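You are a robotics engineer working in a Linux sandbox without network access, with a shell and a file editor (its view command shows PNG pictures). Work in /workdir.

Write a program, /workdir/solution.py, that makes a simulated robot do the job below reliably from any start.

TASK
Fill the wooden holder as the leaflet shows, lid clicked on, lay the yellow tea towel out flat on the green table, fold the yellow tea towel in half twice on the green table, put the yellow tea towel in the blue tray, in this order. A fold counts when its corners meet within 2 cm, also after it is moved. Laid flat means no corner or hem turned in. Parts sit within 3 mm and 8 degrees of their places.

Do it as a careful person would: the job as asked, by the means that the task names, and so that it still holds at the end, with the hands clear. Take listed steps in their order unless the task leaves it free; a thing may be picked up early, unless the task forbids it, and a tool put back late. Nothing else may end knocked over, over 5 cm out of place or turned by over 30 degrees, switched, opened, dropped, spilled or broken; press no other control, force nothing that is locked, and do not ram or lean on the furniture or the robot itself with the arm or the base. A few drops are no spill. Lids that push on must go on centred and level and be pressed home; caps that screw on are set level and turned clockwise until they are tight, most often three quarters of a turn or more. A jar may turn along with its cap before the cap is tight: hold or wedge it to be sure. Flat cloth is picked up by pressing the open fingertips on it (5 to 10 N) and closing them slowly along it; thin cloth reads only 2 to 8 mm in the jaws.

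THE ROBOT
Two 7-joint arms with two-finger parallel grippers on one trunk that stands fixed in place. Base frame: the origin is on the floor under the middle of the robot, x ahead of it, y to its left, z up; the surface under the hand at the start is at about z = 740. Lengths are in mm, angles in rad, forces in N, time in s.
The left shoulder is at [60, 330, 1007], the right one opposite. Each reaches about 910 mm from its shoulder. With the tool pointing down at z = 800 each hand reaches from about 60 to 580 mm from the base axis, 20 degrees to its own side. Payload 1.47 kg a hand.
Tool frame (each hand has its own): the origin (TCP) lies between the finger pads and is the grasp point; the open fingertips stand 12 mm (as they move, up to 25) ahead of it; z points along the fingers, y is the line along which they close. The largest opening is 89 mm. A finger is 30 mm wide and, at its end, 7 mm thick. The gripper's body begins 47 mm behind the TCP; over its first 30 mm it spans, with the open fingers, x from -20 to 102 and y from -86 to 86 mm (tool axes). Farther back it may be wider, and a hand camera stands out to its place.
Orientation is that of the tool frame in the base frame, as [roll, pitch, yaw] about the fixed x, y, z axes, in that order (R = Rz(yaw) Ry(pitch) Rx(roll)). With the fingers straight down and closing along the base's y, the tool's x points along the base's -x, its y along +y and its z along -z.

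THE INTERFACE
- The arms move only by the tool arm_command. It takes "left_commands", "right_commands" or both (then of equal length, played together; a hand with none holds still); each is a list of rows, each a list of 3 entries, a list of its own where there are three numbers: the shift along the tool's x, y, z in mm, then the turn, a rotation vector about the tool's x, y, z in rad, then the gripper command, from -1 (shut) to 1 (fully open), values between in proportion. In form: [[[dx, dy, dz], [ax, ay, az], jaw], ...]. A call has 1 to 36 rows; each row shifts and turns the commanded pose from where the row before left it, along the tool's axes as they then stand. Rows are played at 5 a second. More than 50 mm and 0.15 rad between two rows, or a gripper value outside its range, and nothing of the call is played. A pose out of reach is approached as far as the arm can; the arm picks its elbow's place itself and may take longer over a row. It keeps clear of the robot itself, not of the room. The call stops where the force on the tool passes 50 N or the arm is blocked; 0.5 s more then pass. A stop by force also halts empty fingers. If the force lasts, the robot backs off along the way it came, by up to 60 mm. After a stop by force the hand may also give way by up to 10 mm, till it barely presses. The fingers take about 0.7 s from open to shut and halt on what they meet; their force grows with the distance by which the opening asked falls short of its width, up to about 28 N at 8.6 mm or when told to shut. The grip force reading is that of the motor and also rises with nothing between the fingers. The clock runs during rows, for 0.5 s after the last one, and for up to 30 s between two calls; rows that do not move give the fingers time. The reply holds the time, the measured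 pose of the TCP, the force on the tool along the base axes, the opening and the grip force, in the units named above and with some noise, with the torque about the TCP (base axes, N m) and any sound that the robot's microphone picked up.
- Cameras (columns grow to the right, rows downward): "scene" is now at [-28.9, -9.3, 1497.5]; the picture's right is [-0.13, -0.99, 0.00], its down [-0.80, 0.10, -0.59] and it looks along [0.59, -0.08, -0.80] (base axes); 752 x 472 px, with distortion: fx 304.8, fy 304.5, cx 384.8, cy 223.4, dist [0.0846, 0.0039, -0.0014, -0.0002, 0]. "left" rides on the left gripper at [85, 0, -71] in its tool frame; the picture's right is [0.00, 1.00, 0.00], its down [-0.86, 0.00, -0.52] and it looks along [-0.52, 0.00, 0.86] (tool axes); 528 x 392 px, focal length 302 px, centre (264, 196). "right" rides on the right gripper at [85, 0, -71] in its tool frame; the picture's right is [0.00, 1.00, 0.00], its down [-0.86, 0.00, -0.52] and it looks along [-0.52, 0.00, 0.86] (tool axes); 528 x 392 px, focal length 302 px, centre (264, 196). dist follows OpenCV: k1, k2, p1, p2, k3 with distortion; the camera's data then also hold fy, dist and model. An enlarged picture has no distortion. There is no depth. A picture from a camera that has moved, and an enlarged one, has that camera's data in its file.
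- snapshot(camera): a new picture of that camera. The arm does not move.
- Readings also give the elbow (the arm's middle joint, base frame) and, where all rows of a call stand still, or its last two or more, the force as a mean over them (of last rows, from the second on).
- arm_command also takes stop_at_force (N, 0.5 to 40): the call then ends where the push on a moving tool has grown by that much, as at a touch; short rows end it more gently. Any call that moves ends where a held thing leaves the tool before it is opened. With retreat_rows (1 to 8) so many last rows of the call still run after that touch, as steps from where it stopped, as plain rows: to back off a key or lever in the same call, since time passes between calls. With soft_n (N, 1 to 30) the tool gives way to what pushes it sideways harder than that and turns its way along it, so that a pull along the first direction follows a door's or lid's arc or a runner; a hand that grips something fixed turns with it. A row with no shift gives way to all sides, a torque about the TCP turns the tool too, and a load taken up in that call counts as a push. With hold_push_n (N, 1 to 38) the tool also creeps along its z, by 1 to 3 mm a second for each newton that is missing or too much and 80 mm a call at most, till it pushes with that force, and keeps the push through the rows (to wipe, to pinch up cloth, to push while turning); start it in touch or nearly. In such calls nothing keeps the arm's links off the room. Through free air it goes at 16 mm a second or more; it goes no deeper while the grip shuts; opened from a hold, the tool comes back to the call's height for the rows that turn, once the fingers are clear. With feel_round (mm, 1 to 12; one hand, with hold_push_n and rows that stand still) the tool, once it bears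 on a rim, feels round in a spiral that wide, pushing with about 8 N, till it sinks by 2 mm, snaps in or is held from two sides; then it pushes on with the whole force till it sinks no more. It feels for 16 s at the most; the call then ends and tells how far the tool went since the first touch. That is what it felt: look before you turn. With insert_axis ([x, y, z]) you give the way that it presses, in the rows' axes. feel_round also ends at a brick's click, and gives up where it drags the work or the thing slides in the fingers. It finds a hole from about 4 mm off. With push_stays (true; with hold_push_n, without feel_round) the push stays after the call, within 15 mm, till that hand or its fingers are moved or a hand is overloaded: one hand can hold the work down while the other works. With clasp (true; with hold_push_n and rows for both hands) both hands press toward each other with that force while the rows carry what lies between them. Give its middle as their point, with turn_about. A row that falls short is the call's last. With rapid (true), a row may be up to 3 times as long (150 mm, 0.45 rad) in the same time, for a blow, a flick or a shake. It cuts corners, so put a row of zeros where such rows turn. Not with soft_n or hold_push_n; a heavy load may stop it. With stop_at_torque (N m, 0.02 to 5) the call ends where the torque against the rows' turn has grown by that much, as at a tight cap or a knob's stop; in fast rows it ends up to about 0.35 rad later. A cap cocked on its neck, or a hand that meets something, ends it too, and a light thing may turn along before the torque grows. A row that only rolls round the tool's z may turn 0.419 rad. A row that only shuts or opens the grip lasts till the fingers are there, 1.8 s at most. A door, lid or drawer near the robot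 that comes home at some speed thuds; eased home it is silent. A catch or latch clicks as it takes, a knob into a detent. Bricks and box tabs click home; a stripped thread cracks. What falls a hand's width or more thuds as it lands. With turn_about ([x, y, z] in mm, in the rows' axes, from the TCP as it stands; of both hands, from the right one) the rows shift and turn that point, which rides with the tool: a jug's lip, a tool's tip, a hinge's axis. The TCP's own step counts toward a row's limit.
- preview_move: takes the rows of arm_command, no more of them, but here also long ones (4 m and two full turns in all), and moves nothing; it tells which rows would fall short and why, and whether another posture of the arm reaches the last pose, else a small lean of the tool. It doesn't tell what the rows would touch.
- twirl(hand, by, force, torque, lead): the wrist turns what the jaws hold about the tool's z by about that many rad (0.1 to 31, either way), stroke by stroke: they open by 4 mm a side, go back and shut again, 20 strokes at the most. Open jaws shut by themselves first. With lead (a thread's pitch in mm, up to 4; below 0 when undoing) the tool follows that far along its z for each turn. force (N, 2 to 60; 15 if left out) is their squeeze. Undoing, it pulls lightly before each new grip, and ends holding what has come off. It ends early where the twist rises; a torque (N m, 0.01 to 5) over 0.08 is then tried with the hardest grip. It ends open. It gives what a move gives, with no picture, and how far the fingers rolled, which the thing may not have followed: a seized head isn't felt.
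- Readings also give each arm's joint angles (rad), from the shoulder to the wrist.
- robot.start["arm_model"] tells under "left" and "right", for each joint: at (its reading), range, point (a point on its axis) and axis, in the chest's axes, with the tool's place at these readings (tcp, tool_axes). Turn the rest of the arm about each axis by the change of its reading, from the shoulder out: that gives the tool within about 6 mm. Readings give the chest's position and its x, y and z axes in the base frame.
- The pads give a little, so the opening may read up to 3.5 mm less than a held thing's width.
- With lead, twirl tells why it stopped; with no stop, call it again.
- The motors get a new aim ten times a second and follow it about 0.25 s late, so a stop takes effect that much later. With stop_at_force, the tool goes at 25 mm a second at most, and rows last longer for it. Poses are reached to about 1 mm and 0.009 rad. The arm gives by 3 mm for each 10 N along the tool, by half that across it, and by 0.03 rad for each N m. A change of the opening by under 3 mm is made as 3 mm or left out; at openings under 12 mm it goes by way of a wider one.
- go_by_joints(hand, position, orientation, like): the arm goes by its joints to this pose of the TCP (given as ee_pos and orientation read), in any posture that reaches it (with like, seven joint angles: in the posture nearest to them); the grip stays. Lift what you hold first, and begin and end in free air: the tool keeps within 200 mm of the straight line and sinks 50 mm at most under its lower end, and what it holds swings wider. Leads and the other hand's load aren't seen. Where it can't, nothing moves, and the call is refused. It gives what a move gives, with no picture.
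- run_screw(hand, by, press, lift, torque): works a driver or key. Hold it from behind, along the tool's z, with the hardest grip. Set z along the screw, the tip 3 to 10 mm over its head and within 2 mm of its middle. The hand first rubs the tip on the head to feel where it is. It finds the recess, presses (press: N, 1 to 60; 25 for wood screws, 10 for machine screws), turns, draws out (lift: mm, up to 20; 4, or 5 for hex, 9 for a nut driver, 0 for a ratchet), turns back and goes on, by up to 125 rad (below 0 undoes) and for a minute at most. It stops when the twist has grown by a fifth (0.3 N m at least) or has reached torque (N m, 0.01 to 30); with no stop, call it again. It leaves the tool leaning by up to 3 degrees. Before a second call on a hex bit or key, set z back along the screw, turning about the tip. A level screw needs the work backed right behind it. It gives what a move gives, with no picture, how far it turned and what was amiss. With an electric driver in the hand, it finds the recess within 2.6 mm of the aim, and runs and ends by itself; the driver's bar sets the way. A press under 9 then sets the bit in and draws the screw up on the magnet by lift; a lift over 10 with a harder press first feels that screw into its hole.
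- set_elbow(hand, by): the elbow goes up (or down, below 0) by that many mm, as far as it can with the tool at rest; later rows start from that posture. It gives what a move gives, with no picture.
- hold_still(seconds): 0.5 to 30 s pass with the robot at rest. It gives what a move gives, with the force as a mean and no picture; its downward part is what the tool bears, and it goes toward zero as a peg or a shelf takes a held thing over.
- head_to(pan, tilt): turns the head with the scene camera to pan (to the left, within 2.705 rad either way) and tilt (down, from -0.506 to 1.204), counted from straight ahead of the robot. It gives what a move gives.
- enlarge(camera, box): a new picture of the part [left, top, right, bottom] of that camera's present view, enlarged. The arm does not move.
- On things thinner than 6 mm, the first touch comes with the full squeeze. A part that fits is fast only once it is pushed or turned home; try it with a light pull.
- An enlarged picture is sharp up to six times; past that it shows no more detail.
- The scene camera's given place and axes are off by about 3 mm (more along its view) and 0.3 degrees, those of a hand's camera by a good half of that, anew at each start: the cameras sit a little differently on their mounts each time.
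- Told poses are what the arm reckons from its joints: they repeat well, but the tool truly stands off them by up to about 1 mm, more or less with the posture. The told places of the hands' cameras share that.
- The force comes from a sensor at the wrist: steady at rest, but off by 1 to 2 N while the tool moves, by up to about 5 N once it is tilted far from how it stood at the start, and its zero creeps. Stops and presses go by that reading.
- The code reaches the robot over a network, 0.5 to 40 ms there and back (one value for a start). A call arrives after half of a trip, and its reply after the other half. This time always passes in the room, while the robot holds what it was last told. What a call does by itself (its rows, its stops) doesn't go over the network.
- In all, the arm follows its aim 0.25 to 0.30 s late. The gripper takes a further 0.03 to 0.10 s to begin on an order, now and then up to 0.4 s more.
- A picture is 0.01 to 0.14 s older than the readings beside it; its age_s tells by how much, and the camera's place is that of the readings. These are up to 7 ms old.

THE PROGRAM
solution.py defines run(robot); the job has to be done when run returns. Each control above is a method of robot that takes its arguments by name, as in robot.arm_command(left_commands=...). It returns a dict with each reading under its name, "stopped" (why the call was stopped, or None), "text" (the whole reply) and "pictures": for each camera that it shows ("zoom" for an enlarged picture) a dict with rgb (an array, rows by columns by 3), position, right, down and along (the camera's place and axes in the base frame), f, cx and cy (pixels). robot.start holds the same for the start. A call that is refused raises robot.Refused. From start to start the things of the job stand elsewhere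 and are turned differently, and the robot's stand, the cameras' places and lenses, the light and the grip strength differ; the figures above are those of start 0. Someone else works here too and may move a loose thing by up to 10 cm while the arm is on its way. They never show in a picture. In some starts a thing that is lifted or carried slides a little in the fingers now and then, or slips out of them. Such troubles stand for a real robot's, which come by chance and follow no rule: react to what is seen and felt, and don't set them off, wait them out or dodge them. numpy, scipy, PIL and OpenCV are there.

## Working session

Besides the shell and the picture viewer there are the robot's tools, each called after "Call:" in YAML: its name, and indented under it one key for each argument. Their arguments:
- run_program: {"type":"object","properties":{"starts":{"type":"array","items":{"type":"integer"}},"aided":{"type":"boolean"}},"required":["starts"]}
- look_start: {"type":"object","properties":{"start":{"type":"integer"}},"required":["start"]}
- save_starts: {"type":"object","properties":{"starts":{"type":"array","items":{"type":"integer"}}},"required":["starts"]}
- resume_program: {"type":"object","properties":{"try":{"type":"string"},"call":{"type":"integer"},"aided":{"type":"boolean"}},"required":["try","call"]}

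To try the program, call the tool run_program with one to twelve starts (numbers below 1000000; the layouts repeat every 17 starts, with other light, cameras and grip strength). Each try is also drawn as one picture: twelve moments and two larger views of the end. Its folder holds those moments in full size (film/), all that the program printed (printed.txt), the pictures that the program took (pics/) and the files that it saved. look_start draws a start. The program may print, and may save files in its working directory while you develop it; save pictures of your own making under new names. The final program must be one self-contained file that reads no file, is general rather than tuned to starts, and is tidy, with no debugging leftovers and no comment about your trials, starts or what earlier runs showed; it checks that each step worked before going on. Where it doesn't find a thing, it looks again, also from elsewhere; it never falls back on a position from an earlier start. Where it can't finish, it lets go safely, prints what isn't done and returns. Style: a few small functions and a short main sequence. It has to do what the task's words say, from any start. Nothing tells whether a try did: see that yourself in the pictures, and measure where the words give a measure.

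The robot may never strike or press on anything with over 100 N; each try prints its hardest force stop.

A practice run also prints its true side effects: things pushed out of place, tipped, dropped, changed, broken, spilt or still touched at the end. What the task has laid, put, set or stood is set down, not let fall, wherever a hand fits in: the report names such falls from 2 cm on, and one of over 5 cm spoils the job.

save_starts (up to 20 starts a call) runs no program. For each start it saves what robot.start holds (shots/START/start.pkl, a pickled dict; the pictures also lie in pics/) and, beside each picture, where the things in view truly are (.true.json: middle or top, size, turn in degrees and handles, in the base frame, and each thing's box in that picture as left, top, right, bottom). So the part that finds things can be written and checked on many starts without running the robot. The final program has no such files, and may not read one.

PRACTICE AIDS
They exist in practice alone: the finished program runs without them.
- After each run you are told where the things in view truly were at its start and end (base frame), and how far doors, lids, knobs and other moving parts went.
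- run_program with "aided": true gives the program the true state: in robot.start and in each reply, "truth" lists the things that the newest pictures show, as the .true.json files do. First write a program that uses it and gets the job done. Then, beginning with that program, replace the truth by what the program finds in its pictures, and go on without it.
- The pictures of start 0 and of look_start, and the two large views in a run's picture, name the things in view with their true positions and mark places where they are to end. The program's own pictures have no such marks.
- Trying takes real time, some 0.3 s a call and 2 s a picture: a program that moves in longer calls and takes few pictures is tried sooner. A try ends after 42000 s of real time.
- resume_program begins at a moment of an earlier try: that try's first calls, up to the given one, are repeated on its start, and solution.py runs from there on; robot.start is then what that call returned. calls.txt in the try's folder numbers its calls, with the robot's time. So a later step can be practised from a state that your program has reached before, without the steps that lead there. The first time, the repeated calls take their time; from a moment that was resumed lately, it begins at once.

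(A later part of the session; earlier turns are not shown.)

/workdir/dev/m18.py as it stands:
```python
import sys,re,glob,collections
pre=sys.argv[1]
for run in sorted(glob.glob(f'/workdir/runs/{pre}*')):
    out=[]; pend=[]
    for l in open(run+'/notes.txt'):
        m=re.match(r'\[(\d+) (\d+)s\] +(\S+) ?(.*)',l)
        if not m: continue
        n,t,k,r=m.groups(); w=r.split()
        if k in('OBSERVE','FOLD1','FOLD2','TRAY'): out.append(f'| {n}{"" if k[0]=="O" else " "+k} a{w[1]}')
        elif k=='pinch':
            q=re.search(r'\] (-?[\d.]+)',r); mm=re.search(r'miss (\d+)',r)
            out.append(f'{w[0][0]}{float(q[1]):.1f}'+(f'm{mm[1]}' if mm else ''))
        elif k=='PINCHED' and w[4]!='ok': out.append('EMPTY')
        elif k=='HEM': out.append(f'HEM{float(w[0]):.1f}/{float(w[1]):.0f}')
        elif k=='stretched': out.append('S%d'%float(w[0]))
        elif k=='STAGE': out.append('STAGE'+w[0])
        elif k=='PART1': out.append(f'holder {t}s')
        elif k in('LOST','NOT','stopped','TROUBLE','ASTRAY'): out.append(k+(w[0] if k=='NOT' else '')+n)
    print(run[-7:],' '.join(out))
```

Call:
run_program:
  starts: [51,52,53,54,55,56,57,58,59,60,61,62]
  aided: true

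```text
start 51: the program ran to its end; ended at 901 s after 477 calls; force stops 0; side effects: none; picture: runs/033_start51/film.png
truly, at the start (base frame, mm): wooden holder middle [677.0, 350.0, 769.0], turned 92.0 degrees; large pastry ring middle [560.0, 301.0, 748.0], turned 103.0 degrees; medium pastry ring middle [438.0, 254.0, 748.0], turned -90.0 degrees; small pastry ring middle [553.0, 500.0, 748.0], turned -46.0 degrees; tiny pastry ring middle [488.0, 334.0, 748.0], turned 146.0 degrees; round cake stamp middle [470.0, 419.0, 765.0], turned -35.0 degrees; square cake stamp middle [625.0, 127.0, 765.0], turned 79.0 degrees; triangular cake stamp middle [478.0, 477.0, 765.0], turned 80.0 degrees; oblong cake stamp middle [435.0, 347.0, 765.0], turned 64.0 degrees; dye pot middle [578.0, 381.0, 755.0], turned -71.0 degrees; dye pot lid middle [553.0, 166.0, 746.0], turned 74.0 degrees; yellow tea towel middle [661.0, -109.0, 762.0], its own corners [[556.0, -128.0, 741.0], [653.0, -205.0, 741.0], [801.0, -85.0, 741.0], [674.0, 2.0, 766.0]], 20% lying open; green table top [715.0, -50.0, 740.0], turned -90.0 degrees; tray top [600.0, -458.0, 744.0], turned -81.0 degrees; blue tray middle [600.0, -458.0, 752.0], turned -81.0 degrees
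truly, at the end (base frame, mm): wooden holder middle [677.0, 351.0, 769.0], turned 92.0 degrees; large pastry ring middle [679.0, 273.0, 766.0], turned 100.0 degrees; medium pastry ring middle [679.0, 273.0, 776.0], turned -85.0 degrees; small pastry ring middle [680.0, 272.0, 786.0], turned -70.0 degrees; tiny pastry ring middle [680.0, 273.0, 796.0], turned 140.0 degrees; round cake stamp middle [703.0, 334.0, 775.0], turned -46.0 degrees; square cake stamp middle [653.0, 332.0, 775.0], turned 92.0 degrees; triangular cake stamp middle [699.0, 386.0, 775.0], turned 90.0 degrees; oblong cake stamp middle [651.0, 384.0, 775.0], turned 92.0 degrees; dye pot middle [674.0, 438.0, 765.0], turned -75.0 degrees; dye pot lid middle [674.0, 438.0, 781.0], turned 94.0 degrees; yellow tea towel middle [658.0, -56.0, 746.0], its own corners [[558.0, -179.0, 741.0], [719.0, -237.0, 741.0], [757.0, 172.0, 774.0], [496.0, 128.0, 741.0]], 67% lying open; green table top [715.0, -50.0, 740.0], turned -90.0 degrees; tray top [600.0, -458.0, 744.0], turned -81.0 degrees; holder leaflet middle [928.0, 275.0, 873.0], turned -86.0 degrees; blue tray middle [600.0, -458.0, 752.0], turned -81.0 degrees
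the towel does not lie flat

start 52: the program ran to its end; ended at 885 s after 487 calls; force stops 0; side effects: none; picture: runs/033_start52/film.png
truly, at the start (base frame, mm): wooden holder middle [656.0, 262.0, 769.0], turned -85.0 degrees; large pastry ring middle [509.0, 341.0, 748.0], turned -175.0 degrees; medium pastry ring middle [394.0, 537.0, 748.0], turned 17.0 degrees; small pastry ring middle [486.0, 130.0, 748.0], turned 95.0 degrees; tiny pastry ring middle [547.0, 470.0, 748.0], turned 55.0 degrees; round cake stamp middle [461.0, 425.0, 765.0], turned 66.0 degrees; square cake stamp middle [559.0, 185.0, 765.0], turned 27.0 degrees; triangular cake stamp middle [427.0, 334.0, 765.0], turned -67.0 degrees; oblong cake stamp middle [418.0, 231.0, 765.0], turned 119.0 degrees; dye pot middle [356.0, 446.0, 755.0], turned 173.0 degrees; dye pot lid middle [505.0, 551.0, 746.0], turned 38.0 degrees; yellow tea towel middle [574.0, -36.0, 758.0], its own corners [[475.0, -41.0, 741.0], [525.0, -146.0, 755.0], [757.0, 0.0, 741.0], [674.0, 132.0, 743.0]], 32% lying open; green table top [665.0, 0.0, 740.0], turned -90.0 degrees; tray top [617.0, -296.0, 744.0], turned -106.0 degrees
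truly, at the end (base frame, mm): wooden holder middle [656.0, 262.0, 769.0], turned -85.0 degrees; large pastry ring middle [649.0, 340.0, 766.0], turned -175.0 degrees; medium pastry ring middle [648.0, 340.0, 776.0], turned -14.0 degrees; small pastry ring middle [649.0, 339.0, 786.0], turned 121.0 degrees; tiny pastry ring middle [649.0, 339.0, 796.0], turned 38.0 degrees; round cake stamp middle [630.0, 277.0, 775.0], turned 59.0 degrees; square cake stamp middle [679.0, 282.0, 775.0], turned 6.0 degrees; triangular cake stamp middle [637.0, 227.0, 775.0], turned -85.0 degrees; oblong cake stamp middle [684.0, 231.0, 775.0], turned 95.0 degrees; dye pot middle [664.0, 175.0, 765.0], turned 156.0 degrees; dye pot lid middle [664.0, 175.0, 781.0], turned 16.0 degrees; yellow tea towel middle [512.0, -24.0, 761.0], its own corners [[584.0, -89.0, 741.0], [427.0, -37.0, 741.0], [525.0, 40.0, 741.0], [537.0, -32.0, 741.0]], 18% lying open; green table top [665.0, 0.0, 740.0], turned -90.0 degrees; tray top [617.0, -296.0, 744.0], turned -106.0 degrees
the towel does not lie flat

start 53: the program ran to its end; ended at 862 s after 456 calls; force stops 0; side effects: none; picture: runs/033_start53/film.png
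truly, at the start (base frame, mm): wooden holder middle [687.0, 314.0, 769.0], turned -99.0 degrees; large pastry ring middle [475.0, 295.0, 748.0], turned 10.0 degrees; medium pastry ring middle [542.0, 523.0, 748.0], turned 18.0 degrees; small pastry ring middle [546.0, 115.0, 748.0], turned -160.0 degrees; tiny pastry ring middle [547.0, 214.0, 748.0], turned 79.0 degrees; round cake stamp middle [638.0, 472.0, 765.0], turned 109.0 degrees; square cake stamp middle [575.0, 409.0, 765.0], turned -58.0 degrees; triangular cake stamp middle [462.0, 562.0, 765.0], turned -26.0 degrees; oblong cake stamp middle [518.0, 374.0, 765.0], turned -89.0 degrees; dye pot middle [405.0, 73.0, 755.0], turned 179.0 degrees; dye pot lid middle [450.0, 388.0, 746.0], turned -165.0 degrees; yellow tea towel middle [530.0, -25.0, 760.0], its own corners [[450.0, -92.0, 741.0], [601.0, -119.0, 745.0], [663.0, 38.0, 741.0], [505.0, 100.0, 741.0]], 25% lying open; green table top [715.0, 0.0, 740.0], turned -90.0 degrees; tray top [595.0, -363.0, 744.0], turned -114.0 degrees; blue tray middle [595.0, -363.0, 752.0], turned -114.0 degrees
truly, at the end (base frame, mm): wooden holder middle [686.0, 314.0, 769.0], turned -99.0 degrees; large pastry ring middle [697.0, 391.0, 766.0], turned 19.0 degrees; medium pastry ring middle [698.0, 392.0, 776.0], turned 0.0 degrees; small pastry ring middle [699.0, 391.0, 786.0], turned 121.0 degrees; tiny pastry ring middle [699.0, 391.0, 796.0], turned 98.0 degrees; round cake stamp middle [664.0, 336.0, 775.0], turned 81.0 degrees; square cake stamp middle [713.0, 329.0, 775.0], turned -99.0 degrees; triangular cake stamp middle [659.0, 284.0, 775.0], turned -98.0 degrees; oblong cake stamp middle [706.0, 276.0, 775.0], turned -99.0 degrees; dye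 pot middle [672.0, 229.0, 765.0], turned -154.0 degrees; dye pot lid middle [672.0, 229.0, 781.0], turned 178.0 degrees; yellow tea towel middle [621.0, -68.0, 749.0], its own corners [[765.0, -283.0, 742.0], [462.0, -268.0, 762.0], [506.0, 32.0, 748.0], [756.0, 130.0, 741.0]], 72% lying open; green table top [715.0, 0.0, 740.0], turned -90.0 degrees; tray top [595.0, -363.0, 744.0], turned -114.0 degrees
the towel does not lie flat

start 54: the program crashed; ended at 579 s after 354 calls; force stops 0; side effects: ms towel is still touched; picture: runs/033_start54/film.png
truly, at the start (base frame, mm): wooden holder middle [616.0, 383.0, 769.0], turned -88.0 degrees; large pastry ring middle [535.0, 178.0, 748.0], turned 67.0 degrees; medium pastry ring middle [455.0, 448.0, 748.0], turned 98.0 degrees; small pastry ring middle [446.0, 347.0, 748.0], turned -110.0 degrees; tiny pastry ring middle [418.0, 45.0, 748.0], turned -39.0 degrees; round cake stamp middle [367.0, 176.0, 765.0], turned 137.0 degrees; square cake stamp middle [359.0, 238.0, 765.0], turned -94.0 degrees; triangular cake stamp middle [361.0, 501.0, 765.0], turned 8.0 degrees; oblong cake stamp middle [356.0, 353.0, 765.0], turned 80.0 degrees; dye pot middle [342.0, 431.0, 755.0], turned -58.0 degrees; dye pot lid middle [288.0, 270.0, 746.0], turned -104.0 degrees; yellow tea towel middle [490.0, -31.0, 759.0], its own corners [[401.0, -83.0, 741.0], [493.0, -152.0, 749.0], [631.0, 34.0, 741.0], [475.0, 99.0, 741.0]], 27% lying open; green table top [615.0, -50.0, 740.0], turned -90.0 degrees; tray top [488.0, -502.0, 744.0], turned -84.0 degrees
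truly, at the end (base frame, mm): wooden holder middle [616.0, 383.0, 769.0], turned -87.0 degrees; large pastry ring middle [612.0, 462.0, 766.0], turned 98.0 degrees; medium pastry ring middle [612.0, 461.0, 776.0], turned 94.0 degrees; small pastry ring middle [612.0, 461.0, 786.0], turned -99.0 degrees; tiny pastry ring middle [613.0, 461.0, 796.0], turned 13.0 degrees; round cake stamp middle [590.0, 401.0, 775.0], turned 168.0 degrees; square cake stamp middle [640.0, 402.0, 775.0], turned -87.0 degrees; triangular cake stamp middle [588.0, 352.0, 775.0], turned 32.0 degrees; oblong cake stamp middle [642.0, 351.0, 775.0], turned 93.0 degrees; dye pot middle [619.0, 296.0, 765.0], turned -76.0 degrees; dye pot lid middle [619.0, 296.0, 781.0], turned -86.0 degrees; yellow tea towel middle [407.0, -58.0, 1093.0], its own corners [[419.0, -149.0, 939.0], [450.0, -139.0, 1137.0], [347.0, 26.0, 1155.0], [424.0, 89.0, 990.0]], 14% lying open; green table top [615.0, -50.0, 740.0], turned -90.0 degrees; tray top [488.0, -502.0, 744.0], turned -84.0 degrees
Traceback (most recent call last):
  File "solution.py", line 1715, in run
    cloth = t.spread(); note('STAGE', 0)
  File "solution.py", line 1489, in spread
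    self.open_out(spots, len(spots) == 2 and spots["left"].quality > TRUE_CORNER)
    ~~~~~~~~~~~~~^^^^^^^^^^^^^^^^^^^^^^^^^^^^^^^^^^^^^^^^^^^^^^^^^^^^^^^^^^^^^^^^
  File "solution.py", line 1392, in open_out
    spacing = self.stretch()
  File "solution.py", line 1372, in stretch
    self.sweep([[x, y, 200, line, spacing], [*high, spacing]], 30, rest=2)
    ~~~~~~~~~~^^^^^^^^^^^^^^^^^^^^^^^^^^^^^^^^^^^^^^^^^^^^^^^^^^^^^^^^^^^^
  File "solution.py", line 1262, in sweep
    self.carry(goals, step, **options)
    ~~~~~~~~~~^^^^^^^^^^^^^^^^^^^^^^^^
  File "solution.py", line 1243, in carry
    note("stopped", self.rig.state["stopped"][:200])
                    ~~~~~~~~~~~~~~~~~~~~~~~~~^^^^^^
TypeError: 'NoneType' object is not subscriptable

start 55: the program ran to its end; ended at 1073 s after 602 calls; force stops 0; side effects: none; picture: runs/033_start55/film.png
truly, at the start (base frame, mm): wooden holder middle [765.0, 327.0, 769.0], turned -93.0 degrees; large pastry ring middle [594.0, 322.0, 748.0], turned -74.0 degrees; medium pastry ring middle [524.0, 179.0, 748.0], turned -94.0 degrees; small pastry ring middle [561.0, 510.0, 748.0], turned 23.0 degrees; tiny pastry ring middle [485.0, 248.0, 748.0], turned 26.0 degrees; round cake stamp middle [583.0, 433.0, 765.0], turned 172.0 degrees; square cake stamp middle [667.0, 309.0, 765.0], turned -38.0 degrees; triangular cake stamp middle [490.0, 520.0, 765.0], turned 100.0 degrees; dye pot middle [591.0, 163.0, 755.0], turned 86.0 degrees; dye pot lid middle [473.0, 441.0, 746.0], turned 11.0 degrees; yellow tea towel middle [622.0, -20.0, 759.0], its own corners [[523.0, -49.0, 741.0], [606.0, -118.0, 741.0], [767.0, 27.0, 741.0], [594.0, 87.0, 741.0]], 26% lying open; green table top [765.0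, 0.0, 740.0], turned -90.0 degrees; tray top [620.0, -292.0, 744.0], turned -108.0 degrees; blue tray middle [620.0, -292.0, 752.0], turned -108.0 degrees
truly, at the end (base frame, mm): wooden holder middle [765.0, 327.0, 769.0], turned -92.0 degrees; large pastry ring middle [768.0, 406.0, 766.0], turned -68.0 degrees; medium pastry ring middle [768.0, 406.0, 776.0], turned -71.0 degrees; small pastry ring middle [768.0, 405.0, 786.0], turned 9.0 degrees; tiny pastry ring middle [769.0, 405.0, 796.0], turned 40.0 degrees; round cake stamp middle [741.0, 345.0, 775.0], turned 158.0 degrees; square cake stamp middle [791.0, 343.0, 775.0], turned -3.0 degrees; triangular cake stamp middle [735.0, 298.0, 775.0], turned 28.0 degrees; oblong cake stamp middle [789.0, 291.0, 775.0], turned 87.0 degrees; dye pot middle [761.0, 239.0, 765.0], turned 100.0 degrees; dye pot lid middle [761.0, 239.0, 781.0], turned -7.0 degrees; yellow tea towel middle [670.0, 4.0, 747.0], its own corners [[599.0, 105.0, 741.0], [593.0, 111.0, 749.0], [594.0, 115.0, 745.0], [605.0, 111.0, 741.0]], 25% lying open; green table top [765.0, 0.0, 740.0], turned -90.0 degrees; tray top [620.0, -292.0, 744.0], turned -108.0 degrees

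start 56: the program ran to its end; ended at 880 s after 470 calls; force stops 0; side effects: none; picture: runs/033_start56/film.png
truly, at the start (base frame, mm): wooden holder middle [706.0, 273.0, 769.0], turned 99.0 degrees; large pastry ring middle [527.0, 387.0, 748.0], turned 176.0 degrees; medium pastry ring middle [651.0, 471.0, 748.0], turned 173.0 degrees; small pastry ring middle [582.0, 307.0, 748.0], turned -101.0 degrees; tiny pastry ring middle [450.0, 218.0, 748.0], turned 157.0 degrees; round cake stamp middle [514.0, 96.0, 765.0], turned -100.0 degrees; square cake stamp middle [575.0, 144.0, 765.0], turned 46.0 degrees; triangular cake stamp middle [581.0, 561.0, 765.0], turned 177.0 degrees; oblong cake stamp middle [516.0, 255.0, 765.0], turned -97.0 degrees; dye pot middle [493.0, 537.0, 755.0], turned 156.0 degrees; dye pot lid middle [469.0, 466.0, 746.0], turned -72.0 degrees; yellow tea towel middle [628.0, -57.0, 761.0], its own corners [[529.0, -99.0, 741.0], [639.0, -159.0, 757.0], [762.0, 2.0, 741.0], [639.0, 66.0, 741.0]], 24% lying open; green table top [765.0, 0.0, 740.0], turned -90.0 degrees; tray top [744.0, -426.0, 744.0], turned -87.0 degrees
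truly, at the end (base frame, mm): wooden holder middle [705.0, 273.0, 769.0], turned 99.0 degrees; large pastry ring middle [717.0, 196.0, 766.0], turned 157.0 degrees; medium pastry ring middle [718.0, 197.0, 776.0], turned 148.0 degrees; small pastry ring middle [717.0, 196.0, 786.0], turned -111.0 degrees; tiny pastry ring middle [718.0, 195.0, 796.0], turned 161.0 degrees; round cake stamp middle [733.0, 259.0, 775.0], turned -64.0 degrees; square cake stamp middle [684.0, 251.0, 775.0], turned 99.0 degrees; triangular cake stamp middle [723.0, 310.0, 775.0], turned 99.0 degrees; oblong cake stamp middle [675.0, 302.0, 775.0], turned -81.0 degrees; dye pot middle [691.0, 359.0, 765.0], turned 134.0 degrees; dye pot lid middle [691.0, 359.0, 781.0], turned -81.0 degrees; yellow tea towel middle [719.0, -158.0, 751.0], its own corners [[649.0, -48.0, 762.0], [790.0, 60.0, 741.0], [716.0, -358.0, 747.0], [566.0, -356.0, 764.0]], 55% lying open; green table top [765.0, 0.0, 740.0], turned -90.0 degrees; tray top [744.0, -426.0, 744.0], turned -87.0 degrees; holder leaflet middle [929.0, 340.0, 873.0], turned -84.0 degrees
the towel does not lie flat

start 57: the program crashed; ended at 292 s after 222 calls; force stops 0; side effects: ms towel is still touched; picture: runs/033_start57/film.png
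truly, at the start (base frame, mm): wooden holder middle [591.0, 251.0, 769.0], turned 79.0 degrees; large pastry ring middle [430.0, 303.0, 748.0], turned -78.0 degrees; medium pastry ring middle [523.0, 474.0, 748.0], turned -172.0 degrees; small pastry ring middle [358.0, 222.0, 748.0], turned -178.0 degrees; tiny pastry ring middle [348.0, 100.0, 748.0], turned 161.0 degrees; round cake stamp middle [417.0, 371.0, 765.0], turned -101.0 degrees; square cake stamp middle [365.0, 152.0, 765.0], turned -107.0 degrees; triangular cake stamp middle [339.0, 298.0, 765.0], turned -110.0 degrees; oblong cake stamp middle [417.0, 153.0, 765.0], turned -70.0 degrees; dye pot middle [321.0, 424.0, 755.0], turned -70.0 degrees; dye pot lid middle [290.0, 217.0, 746.0], turned 85.0 degrees; yellow tea towel middle [443.0, -94.0, 760.0], its own corners [[332.0, -105.0, 741.0], [401.0, -201.0, 741.0], [599.0, -102.0, 741.0], [473.0, 30.0, 741.0]], 29% lying open; green table top [615.0, -50.0, 740.0], turned -90.0 degrees; tray top [600.0, -350.0, 744.0], turned -115.0 degrees
truly, at the end (base frame, mm): wooden holder middle [590.0, 251.0, 769.0], turned 79.0 degrees; large pastry ring middle [575.0, 174.0, 766.0], turned -62.0 degrees; medium pastry ring middle [574.0, 174.0, 776.0], turned 153.0 degrees; small pastry ring middle [575.0, 174.0, 786.0], turned -175.0 degrees; tiny pastry ring middle [575.0, 174.0, 796.0], turned -131.0 degrees; round cake stamp middle [610.0, 229.0, 775.0], turned -118.0 degrees; square cake stamp middle [561.0, 238.0, 775.0], turned -101.0 degrees; triangular cake stamp middle [623.0, 275.0, 775.0], turned -161.0 degrees; oblong cake stamp middle [572.0, 289.0, 775.0], turned -101.0 degrees; dye pot middle [607.0, 337.0, 765.0], turned -95.0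 degrees; dye pot lid middle [607.0, 337.0, 781.0], turned 100.0 degrees; yellow tea towel middle [404.0, -103.0, 1155.0], its own corners [[377.0, -166.0, 1162.0], [365.0, -193.0, 1080.0], [384.0, 9.0, 1045.0], [397.0, 27.0, 1103.0]], 13% lying open; green table top [615.0, -50.0, 740.0], turned -90.0 degrees; tray top [600.0, -350.0, 744.0], turned -115.0 degrees
Traceback (most recent call last):
  File "solution.py", line 1715, in run
    cloth = t.spread(); note('STAGE', 0)
  File "solution.py", line 1489, in spread
    self.open_out(spots, len(spots) == 2 and spots["left"].quality > TRUE_CORNER)
    ~~~~~~~~~~~~~^^^^^^^^^^^^^^^^^^^^^^^^^^^^^^^^^^^^^^^^^^^^^^^^^^^^^^^^^^^^^^^^
  File "solution.py", line 1392, in open_out
    spacing = self.stretch()
  File "solution.py", line 1372, in stretch
    self.sweep([[x, y, 200, line, spacing], [*high, spacing]], 30, rest=2)
    ~~~~~~~~~~^^^^^^^^^^^^^^^^^^^^^^^^^^^^^^^^^^^^^^^^^^^^^^^^^^^^^^^^^^^^
  File "solution.py", line 1262, in sweep
    self.carry(goals, step, **options)
    ~~~~~~~~~~^^^^^^^^^^^^^^^^^^^^^^^^
  File "solution.py", line 1243, in carry
    note("stopped", self.rig.state["stopped"][:200])
                    ~~~~~~~~~~~~~~~~~~~~~~~~~^^^^^^
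TypeError: 'NoneType' object is not subscriptable

start 58: the program ran to its end; ended at 1018 s after 592 calls; force stops 0; side effects: none; picture: runs/033_start58/film.png
truly, at the start (base frame, mm): wooden holder middle [655.0, 288.0, 769.0], turned -87.0 degrees; large pastry ring middle [518.0, 339.0, 748.0], turned -12.0 degrees; medium pastry ring middle [620.0, 485.0, 748.0], turned -125.0 degrees; small pastry ring middle [537.0, 260.0, 748.0], turned 1.0 degrees; tiny pastry ring middle [466.0, 82.0, 748.0], turned -48.0 degrees; round cake stamp middle [461.0, 535.0, 765.0], turned 40.0 degrees; square cake stamp middle [398.0, 301.0, 765.0], turned 178.0 degrees; triangular cake stamp middle [429.0, 451.0, 765.0], turned 13.0 degrees; oblong cake stamp middle [399.0, 365.0, 765.0], turned 41.0 degrees; dye pot middle [366.0, 153.0, 755.0], turned 34.0 degrees; dye pot lid middle [506.0, 171.0, 746.0], turned -120.0 degrees; yellow tea towel middle [587.0, -55.0, 759.0], its own corners [[485.0, -65.0, 741.0], [556.0, -154.0, 770.0], [728.0, -47.0, 741.0], [652.0, 78.0, 741.0]], 26% lying open; green table top [665.0, 0.0, 740.0], turned -90.0 degrees; tray top [534.0, -362.0, 744.0], turned -99.0 degrees; blue tray middle [534.0, -362.0, 752.0], turned -99.0 degrees
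truly, at the end (base frame, mm): wooden holder middle [655.0, 289.0, 769.0], turned -87.0 degrees; large pastry ring middle [650.0, 367.0, 766.0], turned -9.0 degrees; medium pastry ring middle [650.0, 367.0, 776.0], turned -137.0 degrees; small pastry ring middle [650.0, 366.0, 786.0], turned 13.0 degrees; tiny pastry ring middle [650.0, 367.0, 796.0], turned -12.0 degrees; round cake stamp middle [629.0, 305.0, 775.0], turned 16.0 degrees; square cake stamp middle [679.0, 308.0, 775.0], turned -176.0 degrees; triangular cake stamp middle [628.0, 257.0, 775.0], turned 34.0 degrees; oblong cake stamp middle [681.0, 257.0, 775.0], turned 93.0 degrees; dye pot middle [660.0, 202.0, 765.0], turned 68.0 degrees; dye pot lid middle [660.0, 202.0, 781.0], turned -98.0 degrees; yellow tea towel middle [529.0, -366.0, 754.0], its own corners [[465.0, -288.0, 745.0], [463.0, -277.0, 750.0], [467.0, -268.0, 745.0], [467.0, -285.0, 746.0]], 20% lying open; green table top [665.0, 0.0, 740.0], turned -90.0 degrees; tray top [534.0, -362.0, 744.0], turned -99.0 degrees; blue tray middle [534.0, -362.0, 752.0], turned -99.0 degrees

start 59: the program ran to its end; ended at 936 s after 524 calls; force stops 0; side effects: none; picture: runs/033_start59/film.png
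truly, at the start (base frame, mm): wooden holder middle [565.0, 370.0, 769.0], turned -90.0 degrees; large pastry ring middle [379.0, 271.0, 748.0], turned 50.0 degrees; medium pastry ring middle [356.0, 401.0, 748.0], turned -91.0 degrees; small pastry ring middle [365.0, 555.0, 748.0], turned -169.0 degrees; tiny pastry ring middle [476.0, 177.0, 748.0], turned 175.0 degrees; round cake stamp middle [469.0, 481.0, 765.0], turned 125.0 degrees; square cake stamp middle [653.0, 383.0, 765.0], turned 33.0 degrees; triangular cake stamp middle [411.0, 473.0, 765.0], turned 47.0 degrees; oblong cake stamp middle [473.0, 260.0, 765.0], turned 93.0 degrees; dye pot middle [347.0, 135.0, 755.0], turned 138.0 degrees; dye pot lid middle [292.0, 378.0, 746.0], turned -77.0 degrees; yellow tea towel middle [497.0, 26.0, 760.0], its own corners [[402.0, -21.0, 741.0], [492.0, -75.0, 741.0], [636.0, 61.0, 741.0], [470.0, 130.0, 741.0]], 26% lying open; green table top [615.0, 0.0, 740.0], turned -90.0 degrees; tray top [496.0, -304.0, 744.0], turned -82.0 degrees; blue tray middle [496.0, -304.0, 752.0], turned -82.0 degrees
truly, at the end (base frame, mm): wooden holder middle [564.0, 370.0, 769.0], turned -91.0 degrees; large pastry ring middle [564.0, 447.0, 766.0], turned 73.0 degrees; medium pastry ring middle [565.0, 448.0, 776.0], turned -85.0 degrees; small pastry ring middle [565.0, 448.0, 786.0], turned 168.0 degrees; tiny pastry ring middle [564.0, 447.0, 796.0], turned -134.0 degrees; round cake stamp middle [539.0, 388.0, 775.0], turned 104.0 degrees; square cake stamp middle [589.0, 387.0, 775.0], turned 0.0 degrees; triangular cake stamp middle [535.0, 339.0, 775.0], turned 29.0 degrees; oblong cake stamp middle [589.0, 335.0, 775.0], turned 90.0 degrees; dye pot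 middle [563.0, 282.0, 765.0], turned -160.0 degrees; dye pot lid middle [563.0, 282.0, 781.0], turned -89.0 degrees; yellow tea towel middle [704.0, -60.0, 756.0], its own corners [[686.0, -108.0, 741.0], [625.0, -117.0, 764.0], [624.0, -29.0, 741.0], [698.0, 141.0, 749.0]], 25% lying open; green table top [615.0, 0.0, 740.0], turned -90.0 degrees; tray top [496.0, -304.0, 744.0], turned -82.0 degrees; blue tray middle [496.0, -304.0, 752.0], turned -82.0 degrees
the towel does not lie flat

start 60: the program ran to its end; ended at 940 s after 561 calls; force stops 0; side effects: none; picture: runs/033_start60/film.png
truly, at the start (base frame, mm): wooden holder middle [761.0, 284.0, 769.0], turned -91.0 degrees; large pastry ring middle [627.0, 208.0, 748.0], turned -57.0 degrees; medium pastry ring middle [519.0, 405.0, 748.0], turned 91.0 degrees; small pastry ring middle [566.0, 86.0, 748.0], turned 103.0 degrees; tiny pastry ring middle [548.0, 252.0, 748.0], turned 161.0 degrees; round cake stamp middle [507.0, 479.0, 765.0], turned -123.0 degrees; square cake stamp middle [448.0, 356.0, 765.0], turned 57.0 degrees; triangular cake stamp middle [667.0, 336.0, 765.0], turned -136.0 degrees; oblong cake stamp middle [586.0, 393.0, 765.0], turned 99.0 degrees; dye pot middle [662.0, 474.0, 755.0], turned -25.0 degrees; dye pot lid middle [487.0, 265.0, 746.0], turned -109.0 degrees; yellow tea towel middle [717.0, -80.0, 760.0], its own corners [[635.0, -123.0, 741.0], [722.0, -200.0, 752.0], [864.0, -25.0, 741.0], [720.0, 72.0, 741.0]], 28% lying open; green table top [765.0, -50.0, 740.0], turned -90.0 degrees; tray top [605.0, -466.0, 744.0], turned -91.0 degrees
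truly, at the end (base frame, mm): wooden holder middle [761.0, 284.0, 769.0], turned -91.0 degrees; large pastry ring middle [762.0, 362.0, 766.0], turned -43.0 degrees; medium pastry ring middle [762.0, 363.0, 776.0], turned 83.0 degrees; small pastry ring middle [762.0, 363.0, 786.0], turned 130.0 degrees; tiny pastry ring middle [763.0, 362.0, 796.0], turned 172.0 degrees; round cake stamp middle [736.0, 304.0, 775.0], turned -144.0 degrees; square cake stamp middle [786.0, 302.0, 775.0], turned 89.0 degrees; triangular cake stamp middle [738.0, 251.0, 775.0], turned -91.0 degrees; oblong cake stamp middle [785.0, 250.0, 775.0], turned 89.0 degrees; dye pot middle [758.0, 198.0, 765.0], turned -39.0 degrees; dye pot lid middle [758.0, 198.0, 781.0], turned -103.0 degrees; yellow tea towel middle [597.0, -436.0, 751.0], its own corners [[590.0, -386.0, 754.0], [508.0, -346.0, 771.0], [516.0, -333.0, 775.0], [532.0, -339.0, 785.0]], 27% lying open; green table top [765.0, -50.0, 740.0], turned -90.0 degrees; tray top [605.0, -466.0, 744.0], turned -91.0 degrees; blue tray middle [605.0, -466.0, 752.0], turned -91.0 degrees

start 61: the program crashed; ended at 434 s after 282 calls; force stops 0; side effects: ms towel is still touched; picture: runs/033_start61/film.png
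truly, at the start (base frame, mm): wooden holder middle [767.0, 304.0, 769.0], turned -89.0 degrees; large pastry ring middle [685.0, 87.0, 748.0], turned -65.0 degrees; medium pastry ring middle [553.0, 75.0, 748.0], turned 56.0 degrees; small pastry ring middle [632.0, 283.0, 748.0], turned -10.0 degrees; tiny pastry ring middle [460.0, 15.0, 748.0], turned -58.0 degrees; round cake stamp middle [613.0, 360.0, 765.0], turned -69.0 degrees; square cake stamp middle [530.0, 313.0, 765.0], turned 70.0 degrees; triangular cake stamp middle [457.0, 381.0, 765.0], turned 121.0 degrees; oblong cake stamp middle [526.0, 242.0, 765.0], turned -163.0 degrees; dye pot middle [459.0, 300.0, 755.0], turned -99.0 degrees; dye pot lid middle [606.0, 428.0, 746.0], turned 74.0 degrees; yellow tea towel middle [652.0, -125.0, 760.0], its own corners [[578.0, -207.0, 741.0], [672.0, -239.0, 741.0], [771.0, -30.0, 741.0], [622.0, 39.0, 741.0]], 30% lying open; green table top [765.0, -100.0, 740.0], turned -90.0 degrees; tray top [668.0, -534.0, 744.0], turned -95.0 degrees
truly, at the end (base frame, mm): wooden holder middle [766.0, 304.0, 769.0], turned -88.0 degrees; large pastry ring middle [764.0, 381.0, 766.0], turned -5.0 degrees; medium pastry ring middle [764.0, 381.0, 776.0], turned 87.0 degrees; small pastry ring middle [764.0, 381.0, 786.0], turned -1.0 degrees; tiny pastry ring middle [764.0, 381.0, 796.0], turned -16.0 degrees; round cake stamp middle [740.0, 320.0, 775.0], turned -71.0 degrees; square cake stamp middle [790.0, 322.0, 775.0], turned 92.0 degrees; triangular cake stamp middle [737.0, 265.0, 775.0], turned 152.0 degrees; oblong cake stamp middle [792.0, 270.0, 775.0], turned -88.0 degrees; dye pot middle [768.0, 217.0, 765.0], turned -93.0 degrees; dye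 pot lid middle [768.0, 217.0, 781.0], turned 65.0 degrees; yellow tea towel middle [712.0, -211.0, 749.0], its own corners [[536.0, -180.0, 745.0], [466.0, -276.0, 741.0], [842.0, -384.0, 752.0], [830.0, -78.0, 770.0]], 58% lying open; green table top [765.0, -100.0, 740.0], turned -90.0 degrees; blue tray middle [668.0, -534.0, 752.0], turned -95.0 degrees; holder leaflet middle [960.0, 235.0, 873.0], turned -92.0 degrees
Traceback (most recent call last):
  File "solution.py", line 1715, in run
    cloth = t.spread(); note('STAGE', 0)
  File "solution.py", line 1486, in spread
    self.open_out({"right": spot}, kept < 3) if spot else self.release(56)
    ~~~~~~~~~~~~~^^^^^^^^^^^^^^^^^^^^^^^^^^^
  File "solution.py", line 1394, in open_out
    self.lay_forward(*self.place_for(*TOWEL), TOWEL[0])
    ~~~~~~~~~~~~~~~~^^^^^^^^^^^^^^^^^^^^^^^^^^^^^^^^^^^
  File "solution.py", line 1383, in lay_forward
    self.sweep([[*(end - 60 * ahead), low + 30, line, spacing], [*end, low, line, spacing]], 20)
    ~~~~~~~~~~^^^^^^^^^^^^^^^^^^^^^^^^^^^^^^^^^^^^^^^^^^^^^^^^^^^^^^^^^^^^^^^^^^^^^^^^^^^^^^^^^^
  File "solution.py", line 1262, in sweep
    self.carry(goals, step, **options)
    ~~~~~~~~~~^^^^^^^^^^^^^^^^^^^^^^^^
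  File "solution.py", line 1243, in carry
    note("stopped", self.rig.state["stopped"][:200])
                    ~~~~~~~~~~~~~~~~~~~~~~~~~^^^^^^
TypeError: 'NoneType' object is not subscriptable

start 62: the program ran to its end; ended at 1028 s after 580 calls; force stops 0; side effects: none; picture: runs/033_start62/film.png
truly, at the start (base frame, mm): wooden holder middle [720.0, 318.0, 769.0], turned -78.0 degrees; large pastry ring middle [523.0, 335.0, 748.0], turned -78.0 degrees; medium pastry ring middle [511.0, 421.0, 748.0], turned -74.0 degrees; small pastry ring middle [603.0, 367.0, 748.0], turned 146.0 degrees; tiny pastry ring middle [589.0, 32.0, 748.0], turned 135.0 degrees; round cake stamp middle [654.0, 121.0, 765.0], turned -144.0 degrees; square cake stamp middle [604.0, 137.0, 765.0], turned -117.0 degrees; triangular cake stamp middle [597.0, 278.0, 765.0], turned -71.0 degrees; oblong cake stamp middle [520.0, 85.0, 765.0], turned 120.0 degrees; dye pot middle [592.0, 455.0, 755.0], turned 144.0 degrees; dye pot lid middle [514.0, 254.0, 746.0], turned 62.0 degrees; yellow tea towel middle [620.0, -151.0, 759.0], its own corners [[512.0, -153.0, 741.0], [609.0, -231.0, 763.0], [768.0, -154.0, 742.0], [682.0, -29.0, 741.0]], 26% lying open; green table top [765.0, -100.0, 740.0], turned -90.0 degrees; tray top [702.0, -489.0, 744.0], turned -71.0 degrees
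truly, at the end (base frame, mm): wooden holder middle [718.0, 319.0, 769.0], turned -79.0 degrees; large pastry ring middle [702.0, 396.0, 766.0], turned -74.0 degrees; medium pastry ring middle [702.0, 395.0, 776.0], turned -77.0 degrees; small pastry ring middle [703.0, 395.0, 786.0], turned 148.0 degrees; tiny pastry ring middle [704.0, 396.0, 796.0], turned 169.0 degrees; round cake stamp middle [690.0, 332.0, 775.0], turned -113.0 degrees; square cake stamp middle [739.0, 341.0, 775.0], turned -79.0 degrees; triangular cake stamp middle [703.0, 281.0, 775.0], turned -79.0 degrees; oblong cake stamp middle [749.0, 291.0, 775.0], turned 101.0 degrees; dye pot middle [734.0, 233.0, 765.0], turned 141.0 degrees; dye pot lid middle [734.0, 233.0, 781.0], turned 83.0 degrees; yellow tea towel middle [685.0, -124.0, 743.0], its own corners [[458.0, 29.0, 741.0], [469.0, -283.0, 750.0], [892.0, -269.0, 741.0], [879.0, 15.0, 741.0]], 91% lying open; green table top [765.0, -100.0, 740.0], turned -90.0 degrees; tray top [702.0, -489.0, 744.0], turned -71.0 degrees
the towel does not lie flat
```

```bash
cd /workdir; python3 dev/m18.py 033; cat dev/base.py
```

```text
start51 ASTRAY208 holder 252s | 221 a33 l0.1m11 r0.0m33 S334 | 245 a74 l0.7m5 r0.4m31 S215 | 270 a98 HEM-3.0/288 l1.0m23 r1.0m13 | 295 a93 l1.0m5 r1.0m41 S232 | 319 a127 l0.6m2 r0.1m72 S232 | 343 a114 HEM-3.0/289 l1.0m4 r1.0m43 | 368 a88 l1.0m28 r1.0m7 S220 | 392 a130 HEM3.1/297 r1.0m10 l1.0m6 | 413 a92 l1.0m6 r1.0m33 EMPTY | 429 a88 r0.7m44 l0.2m29 S450 | 452 a87 l0.6m5 r0.3m47 S343 | 475 a104 TROUBLE477
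start52 holder 269s | 229 a46 r0.0m53 EMPTY | 239 a46 r0.1m37 l0.6m2 EMPTY | 260 a53 r0.2m42 l0.4m19 S258 | 284 a80 r1.0m33 S248 | 302 a104 r1.0m50 S427 | 320 a78 r1.0m37 S511 | 337 a67 l0.7m2 r0.0m62 S316 | 360 a56 r1.0m39 EMPTY | 375 a53 r0.1m51 l0.1m1 S376 | 398 a64 l0.7m3 r0.3m9 S397 | 421 a46 r1.0m40 EMPTY | 436 a46 l0.0m9 r0.2m113 S326 | 459 a39 r0.0m74 | 473 a32 l0.2m68 | 487 a28 TROUBLE487
start53 holder 252s | 212 a36 l0.0m5 r0.5m2 S355 | 235 a87 l0.7m6 r0.2m14 S384 | 258 a63 r1.0m28 S532 | 275 a84 r1.0m26 S279 | 293 a100 r1.0m24 ASTRAY294 ASTRAY295 NOTREACHED295 ASTRAY297 ASTRAY298 | 302 a103 l0.7m9 r0.3m23 S362 | 326 a106 r1.0m30 S263 | 345 a105 r1.0m25 S416 | 363 a81 | 369 a86 r0.6m5 l0.2m76 S291 | 392 a100 l0.4m2 r0.1m70 S191 | 417 a93 r1.0m31 S381 | 435 a96 | 441 a104 HEM-1.6/290 r1.0m10 l1.0m9 NOTIN442 | 446 a104 HEM-1.6/289 r1.0m10 l1.0m9 NOTIN447 | 451 a104 HEM-1.6/289 r1.0m10 l1.0m9 NOTIN452 | 456 a104 TROUBLE456
start54 holder 276s | 230 a42 l0.2m4 r0.1m20 S376 | 254 a88 l0.7m2 r0.1m8 S333 | 278 a57 | 284 a57 l0.1m13 r0.1m35 LOST296 | 307 a30 r0.0m121 l0.1m235 EMPTY | 328 a30 r0.1m158 | 342 a27 l0.1m2 r0.1m45 ASTRAY354
start55 holder 330s | 278 a37 r0.2m17 l0.1m89 S237 | 304 a67 l0.0m94 r0.1m79 EMPTY | 325 a68 l0.7m3 r0.0m9 S289 | 349 a61 r1.0m33 S260 | 367 a116 HEM2.9/315 r1.0m4 l1.0m2 | 392 a86 l1.0m6 r1.0m30 S244 | 416 a132 HEM-3.1/313 l1.0m2 r1.0m3 | 437 a106 l1.0m2 r1.0m4 S257 | 461 a142 STAGE0 | 485 FOLD1 a76 STAGE1 | 530 FOLD1 a72 | 561 FOLD2 a38 | 578 FOLD2 a38 LOST584 | 590 FOLD2 a35 LOST596 | 602 FOLD2 a35
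start56 holder 250s | 209 a36 r0.1m5 l0.1m33 S259 | 235 a69 l0.7m3 r0.1m12 S475 | 258 a85 r1.0m29 S252 | 276 a88 r1.0m73 S421 | 294 a62 | 300 a67 r0.0m68 l0.0m14 S370 | 324 a75 l0.6m2 r0.0m197 S234 | 348 a44 r1.0m29 S345 | 365 a111 HEM-1.5/290 r1.0m1 l1.0m36 NOTIN370 | 374 a110 HEM-1.5/291 r1.0m1 l1.0m36 NOTIN375 | 379 a110 HEM-1.5/291 r1.0m1 l1.0m37 NOTIN380 | 384 a110 r0.6m3 EMPTY | 394 a110 HEM-1.5/291 r1.0m2 l1.0m36 NOTIN395 | 399 a110 HEM-1.5/291 r1.0m1 l1.0m36 NOTIN400 | 404 a110 HEM-1.5/291 r1.0m2 l1.0m36 NOTIN405 | 409 a110 r0.0m70 l0.8m36 S385 | 432 a109 r1.0m28 S252 | 450 a116 r1.0m20 S441 | 468 a83 TROUBLE470
start57 holder 254s | 210 a42 r0.1m48 l0.1m89 ASTRAY222
start58 holder 245s | 208 a40 r0.4m53 l0.6m2 S289 | 231 a74 r1.0m31 S246 | 250 a108 | 256 a109 l0.7m2 r0.5m64 S397 | 280 a113 r1.0m27 ASTRAY281 ASTRAY282 NOTREACHED282 | 289 a113 l0.7m3 r0.0m60 S392 | 312 a79 r1.0m34 S245 | 330 a109 HEM2.9/316 r1.0m2 l1.0m2 | 355 a96 l1.0m3 r1.0m4 S237 | 379 a141 STAGE0 | 403 FOLD1 a73 STAGE1 | 515 FOLD1 a71 | 546 FOLD2 a39 LOST552 | 558 FOLD2 a37 LOST564 | 570 FOLD2 a35 | 592 TRAY a29
start59 holder 329s | 289 a38 r0.0m56 l0.2m37 S296 | 312 a64 l0.7m4 r0.1m78 LOST324 | 334 a24 r0.0m12 l0.1m17 S329 | 358 a53 l0.1m5 r0.0m62 S308 | 381 a77 l0.5m3 r0.2m47 S425 | 404 a79 r1.0m34 S257 | 422 a86 r1.0m46 S430 | 440 a48 r1.0m38 EMPTY | 455 a48 r0.0m63 l0.1m9 S256 | 480 a39 r0.0m57 l0.0m78 EMPTY | 501 a35 r0.1m82 l0.1m17 S283 | 524 a39 TROUBLE524
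start60 holder 253s | 211 a43 l0.7m3 r0.1m20 S455 | 235 a89 HEM-2.1/313 l1.0m3 r1.0m19 | 260 a97 l1.0m6 r1.0m0 S255 | 284 a134 HEM3.0/316 r1.0m2 l1.0m2 | 305 a105 l1.0m13 r1.0m1 S263 | 329 a144 STAGE0 | 353 FOLD1 a73 ASTRAY399 ASTRAY424 ASTRAY472 STAGE1 | 483 FOLD1 a72 | 514 FOLD2 a38 LOST520 | 526 FOLD2 a36 | 539 FOLD2 a38 | 561 TRAY a37
start61 holder 268s | 219 a45 l0.7m2 EMPTY | 230 a46 l0.6m2 r0.2m76 S430 | 253 a96 r1.0m35 S392 | 270 a121 r1.0m33 S249 ASTRAY282
start62 holder 378s | 329 a37 r0.0m59 l0.7m6 S313 | 352 a70 r1.0m31 S255 | 370 a96 | 376 a100 l0.1m79 r0.0m56 S369 | 399 a68 r0.4m3 l0.4m8 S287 | 422 a59 r1.0m49 S360 | 439 a50 r1.0m31 S283 | 457 a49 | 463 a47 r0.1m28 l0.1m9 S427 | 488 a64 l0.8m3 r0.0m39 S279 | 512 a73 r1.0m28 S260 | 531 a120 HEM3.0/296 r1.0m2 l1.0m15 | 556 a90 l1.0m13 r1.0m4 S244 | 580 a139 TROUBLE580
from dataclasses import dataclass
from itertools import permutations, product

import cv2
import numpy as np
from scipy import ndimage
from scipy.optimize import least_squares
from scipy.spatial.transform import Rotation

TABLE = 740.0
SHOULDER = {"left": np.array([60.0, 330.0]), "right": np.array([60.0, -330.0])}
SIDE = {"left": 1, "right": -1}
OTHER = {"left": "right", "right": "left"}
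FULL_GAP = 89.0


def finger_reach(gap):
    """How far the fingertips stand ahead of the TCP at this opening."""
    return np.interp(gap, [0, 15, 30, 50, 70, 89], [24.5, 25.2, 24.8, 22.9, 18.6, 12.3])


class Trouble(Exception):
    """A step cannot be finished."""


# ---------------------------------------------------------------- geometry

def unit(v):
    return np.asarray(v, float) / (np.linalg.norm(v) + 1e-9)


def heading(angle):
    return np.array([np.cos(angle), np.sin(angle)])


def angle_of(v):
    return np.arctan2(v[1], v[0])


def wrap(angle, period=2 * np.pi):
    return (angle + period / 2) % period - period / 2


def turned(points, angle):
    c, s = np.cos(angle), np.sin(angle)
    return np.asarray(points, float) @ np.array([[c, s], [-s, c]])


def at_height(points, z):
    points = np.asarray(points, float)
    return np.concatenate([points, np.broadcast_to(z, points.shape[:-1])[..., None]], -1)


def pose(xy, z, turn, lean=(0, 0)):
    """A hand pose: place, heading of the camera's side, and the fingers' lean from straight down."""
    return np.array([xy[0], xy[1], z, turn, lean[0], lean[1]], float)


def frame(p):
    return (Rotation.from_rotvec([p[5], -p[4], 0]) * Rotation.from_euler("z", p[3])).as_matrix()


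def pose_of(place, axes, near_turn):
    lean = -unit(axes[:2, 2]) * np.arccos(np.clip(axes[2, 2], -1, 1))
    turn = angle_of(Rotation.from_rotvec([-lean[1], lean[0], 0]).apply(axes[:, 0]))
    return pose(place, place[2], near_turn + wrap(turn - near_turn), lean)


def tool_axes(p):
    return frame(p) * [1, -1, -1]


def placed(p, points):
    return p[:3] + np.asarray(points, float) @ frame(p).T


def carried(p, old, new):
    """Where pose p comes to be when something fixed to it goes from pose old to pose new."""
    change = frame(new) @ frame(old).T
    return pose_of(new[:3] + change @ (p - old)[:3], change @ frame(p), p[3] + new[3] - old[3])


def raised(p, by):
    return p + [0, 0, by, 0, 0, 0]


def bearing(hand, xy):
    """The heading at which the wrist is in the middle of its range."""
    return angle_of(np.asarray(xy[:2]) - SHOULDER[hand])


def in_reach(hand, p, spare=15):
    """Whether the wrist is near enough to the shoulder at this pose."""
    fingers = tool_axes(p)[:, 2]
    flange = p[:3] - 247 * fingers - at_height(SHOULDER[hand], 1007)
    along = flange @ fingers
    return np.hypot(along, np.linalg.norm(flange - along * fingers) - 76) < 645 - spare


def upright(hand, xy, z, turn=None, lean=(0, 0)):
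    """A pose in reach, with the fingers as near to upright, or to the given lean, as may be."""
    outward = bearing(hand, xy)
    turn = outward if turn is None else outward + wrap(turn - outward)
    for stoop in np.arange(0, 1.0, 0.025):
        p = pose(xy, z, turn, lean + stoop * heading(outward))
        if in_reach(hand, p):
            break
    return p


def tips_at(p, place, gap):
    """The pose p shifted so that the fingertips are at the place."""
    return p + np.r_[place - placed(p, [0, 0, -finger_reach(gap)]), 0, 0, 0]


# ---------------------------------------------------------------- cameras

class View:
    """A picture with its camera."""

    def __init__(self, picture):
        self.rgb = picture["rgb"]
        self.eye = np.array(picture["position"], float)
        axes = np.array([picture["right"], picture["down"], picture["along"]], float)
        self.axes = Rotation.from_matrix(axes).as_matrix()
        self.focal = np.array([picture["f"], picture.get("fy", picture["f"])])
        self.centre = np.array([picture["cx"], picture["cy"]]) - 0.5
        self.k1 = picture["dist"][0] if "dist" in picture else 0.0

    def pixels(self, points):
        local = (np.asarray(points, float) - self.eye) @ self.axes.T
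        flat = local[..., :2] / np.maximum(local[..., 2:], 1.0)
        return self.centre + self.focal * flat * (1 + self.k1 * (flat ** 2).sum(-1, keepdims=True))

    def on_plane(self, pixels, z):
        flat = (np.asarray(pixels, float) - self.centre) / self.focal
        flat = flat / (1 + self.k1 * (flat ** 2).sum(-1, keepdims=True))
        rays = at_height(flat, 1.0) @ self.axes
        return self.eye[:2] + rays[..., :2] * (z - self.eye[2]) / rays[..., 2:]


# ---------------------------------------------------------------- the robot

class Rig:
    """The robot, moved by absolute poses and finger gaps."""

    def __init__(self, robot):
        self.robot = robot
        self.state = robot.start
        self.gap = {hand: FULL_GAP if self.width(hand) > 80 else 0.0 for hand in SIDE}
        self.sounds, self.parked = [], set()
        self.scene_error = np.zeros(3)

    def width(self, hand):
        return self.state[hand + "_grip_width"]

    def force(self, hand):
        return np.array(self.state[hand + "_contact_force"])

    def pose(self, hand):
        place = self.state[hand + "_ee_pos"]
        axes = Rotation.from_euler("xyz", self.state[hand + "_orientation"]).as_matrix()
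        wrist = bearing(hand, place) + SIDE[hand] * self.state[hand + "_joint angles"][6]
        return pose_of(place, axes * [1, -1, -1], wrist)

    def play(self, paths, **options):
        """Plays lists of (pose, gap), one entry a row; tells whether the robot stopped early."""
        rows = {}
        for hand, path in paths.items():
            last, rows[hand] = self.pose(hand), []
            for p, gap in path:
                axes = tool_axes(last)
                turn = Rotation.from_matrix(axes.T @ tool_axes(p)).as_rotvec()
                jaw = float(np.clip(2 * gap / FULL_GAP - 1, -1, 1))
                rows[hand].append([((p - last)[:3] @ axes).round(4).tolist(), turn.round(6).tolist(), jaw])
                last = p
        for first in range(0, len(path), 36):
            commands = {hand + "_commands": rows[hand][first:first + 36] for hand in rows}
            self.state = self.robot.arm_command(**commands, **options)
            self.parked -= set(paths)
            self.sounds += [line for line in self.state["text"].splitlines() if line.startswith("heard")]
            self.gap.update({hand: paths[hand][first:first + 36][-1][1] for hand in paths})
            astray = max(np.linalg.norm((self.pose(hand) - paths[hand][first:first + 36][-1][0])[:3]) for hand in paths)
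            if astray > 20 and not self.state["stopped"] and "hold_push_n" not in options:
                note("ASTRAY", astray, {h: self.pose(h) - paths[h][first:first + 36][-1][0] for h in paths}, self.state["text"].splitlines()[-1][:200])
            if self.state["stopped"] or astray > 25:
                return True
        return False

    def move(self, goals, gap=None, step=45.0, rest=0, **options):
        """Takes each hand in goals through its pose or list of poses, all hands in step."""
        legs = {hand: np.vstack([self.pose(hand), goal]) for hand, goal in goals.items()}
        paths = {hand: [] for hand in goals}
        for spans in zip(*(np.diff(leg, axis=0) for leg in legs.values())):
            count = max(max(np.linalg.norm(s[:3]) / step, (abs(s[3]) + np.linalg.norm(s[4:])) / 0.14) for s in spans)
            count = max(1, int(np.ceil(count)))
            for (hand, path), span in zip(paths.items(), spans):
                start = path[-1] if path else legs[hand][0]
                path += [start + span * k / count for k in range(1, count + 1)]
        return self.play({hand: [(p, self.gap[hand] if gap is None else gap) for p in path + path[-1:] * rest]
                          for hand, path in paths.items()}, **options)

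    def rise(self, hand, z=TABLE + 130):
        now = self.pose(hand)
        if now[2] < z - 5:
            self.move({hand: upright(hand, now, z, now[3])})

    def look(self, hand, xy, height):
        """The hand camera's view from above a place, with the fingers open."""
        self.rise(hand)
        self.move({hand: upright(hand, xy, TABLE + height)}, gap=FULL_GAP, rest=1)
        return self.view(hand)

    def park(self, hand):
        """Takes an empty hand out of the head's view of the table."""
        if hand in self.parked:
            return
        self.rise(hand)
        goal = pose((270, 540 * SIDE[hand]), 1020, 0.8 * SIDE[hand])
        for _ in range(2):
            try:
                self.state = self.robot.go_by_joints(
                    hand=hand, position=goal[:3].tolist(), like=[-0.8, -0.6, 0, 2.5, 0, 1.25, 0],
                    orientation=Rotation.from_matrix(tool_axes(goal)).as_euler("xyz").tolist())
                break
            except self.robot.Refused:
                note("PARK refused")
                self.move({hand: [upright(hand, (400, 330 * SIDE[hand]), 1000), goal]})
        self.parked.add(hand)

    def corrected(self, camera, picture):
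        view = View(picture)
        view.eye -= self.scene_error * (camera == "scene")
        return view

    def view(self, camera):
        return self.corrected(camera, self.robot.snapshot(camera=camera)["pictures"][camera])

    def close_view(self, camera, whole, points):
        """An enlarged picture that just holds the points; whole is a present view of that camera."""
        pixels = whole.pixels(points).reshape(-1, 2)
        size = np.array(whole.rgb.shape[1::-1])
        half = size / 2 * np.clip((np.ptp(pixels, axis=0) / size).max(), 1 / 6, 1)
        middle = np.clip((pixels.min(0) + pixels.max(0)) / 2, half, size - half)
        box = [int(round(v)) for v in (*(middle - half), *(middle + half))]
        return self.corrected(camera, self.robot.enlarge(camera=camera, box=box)["pictures"]["zoom"])
```

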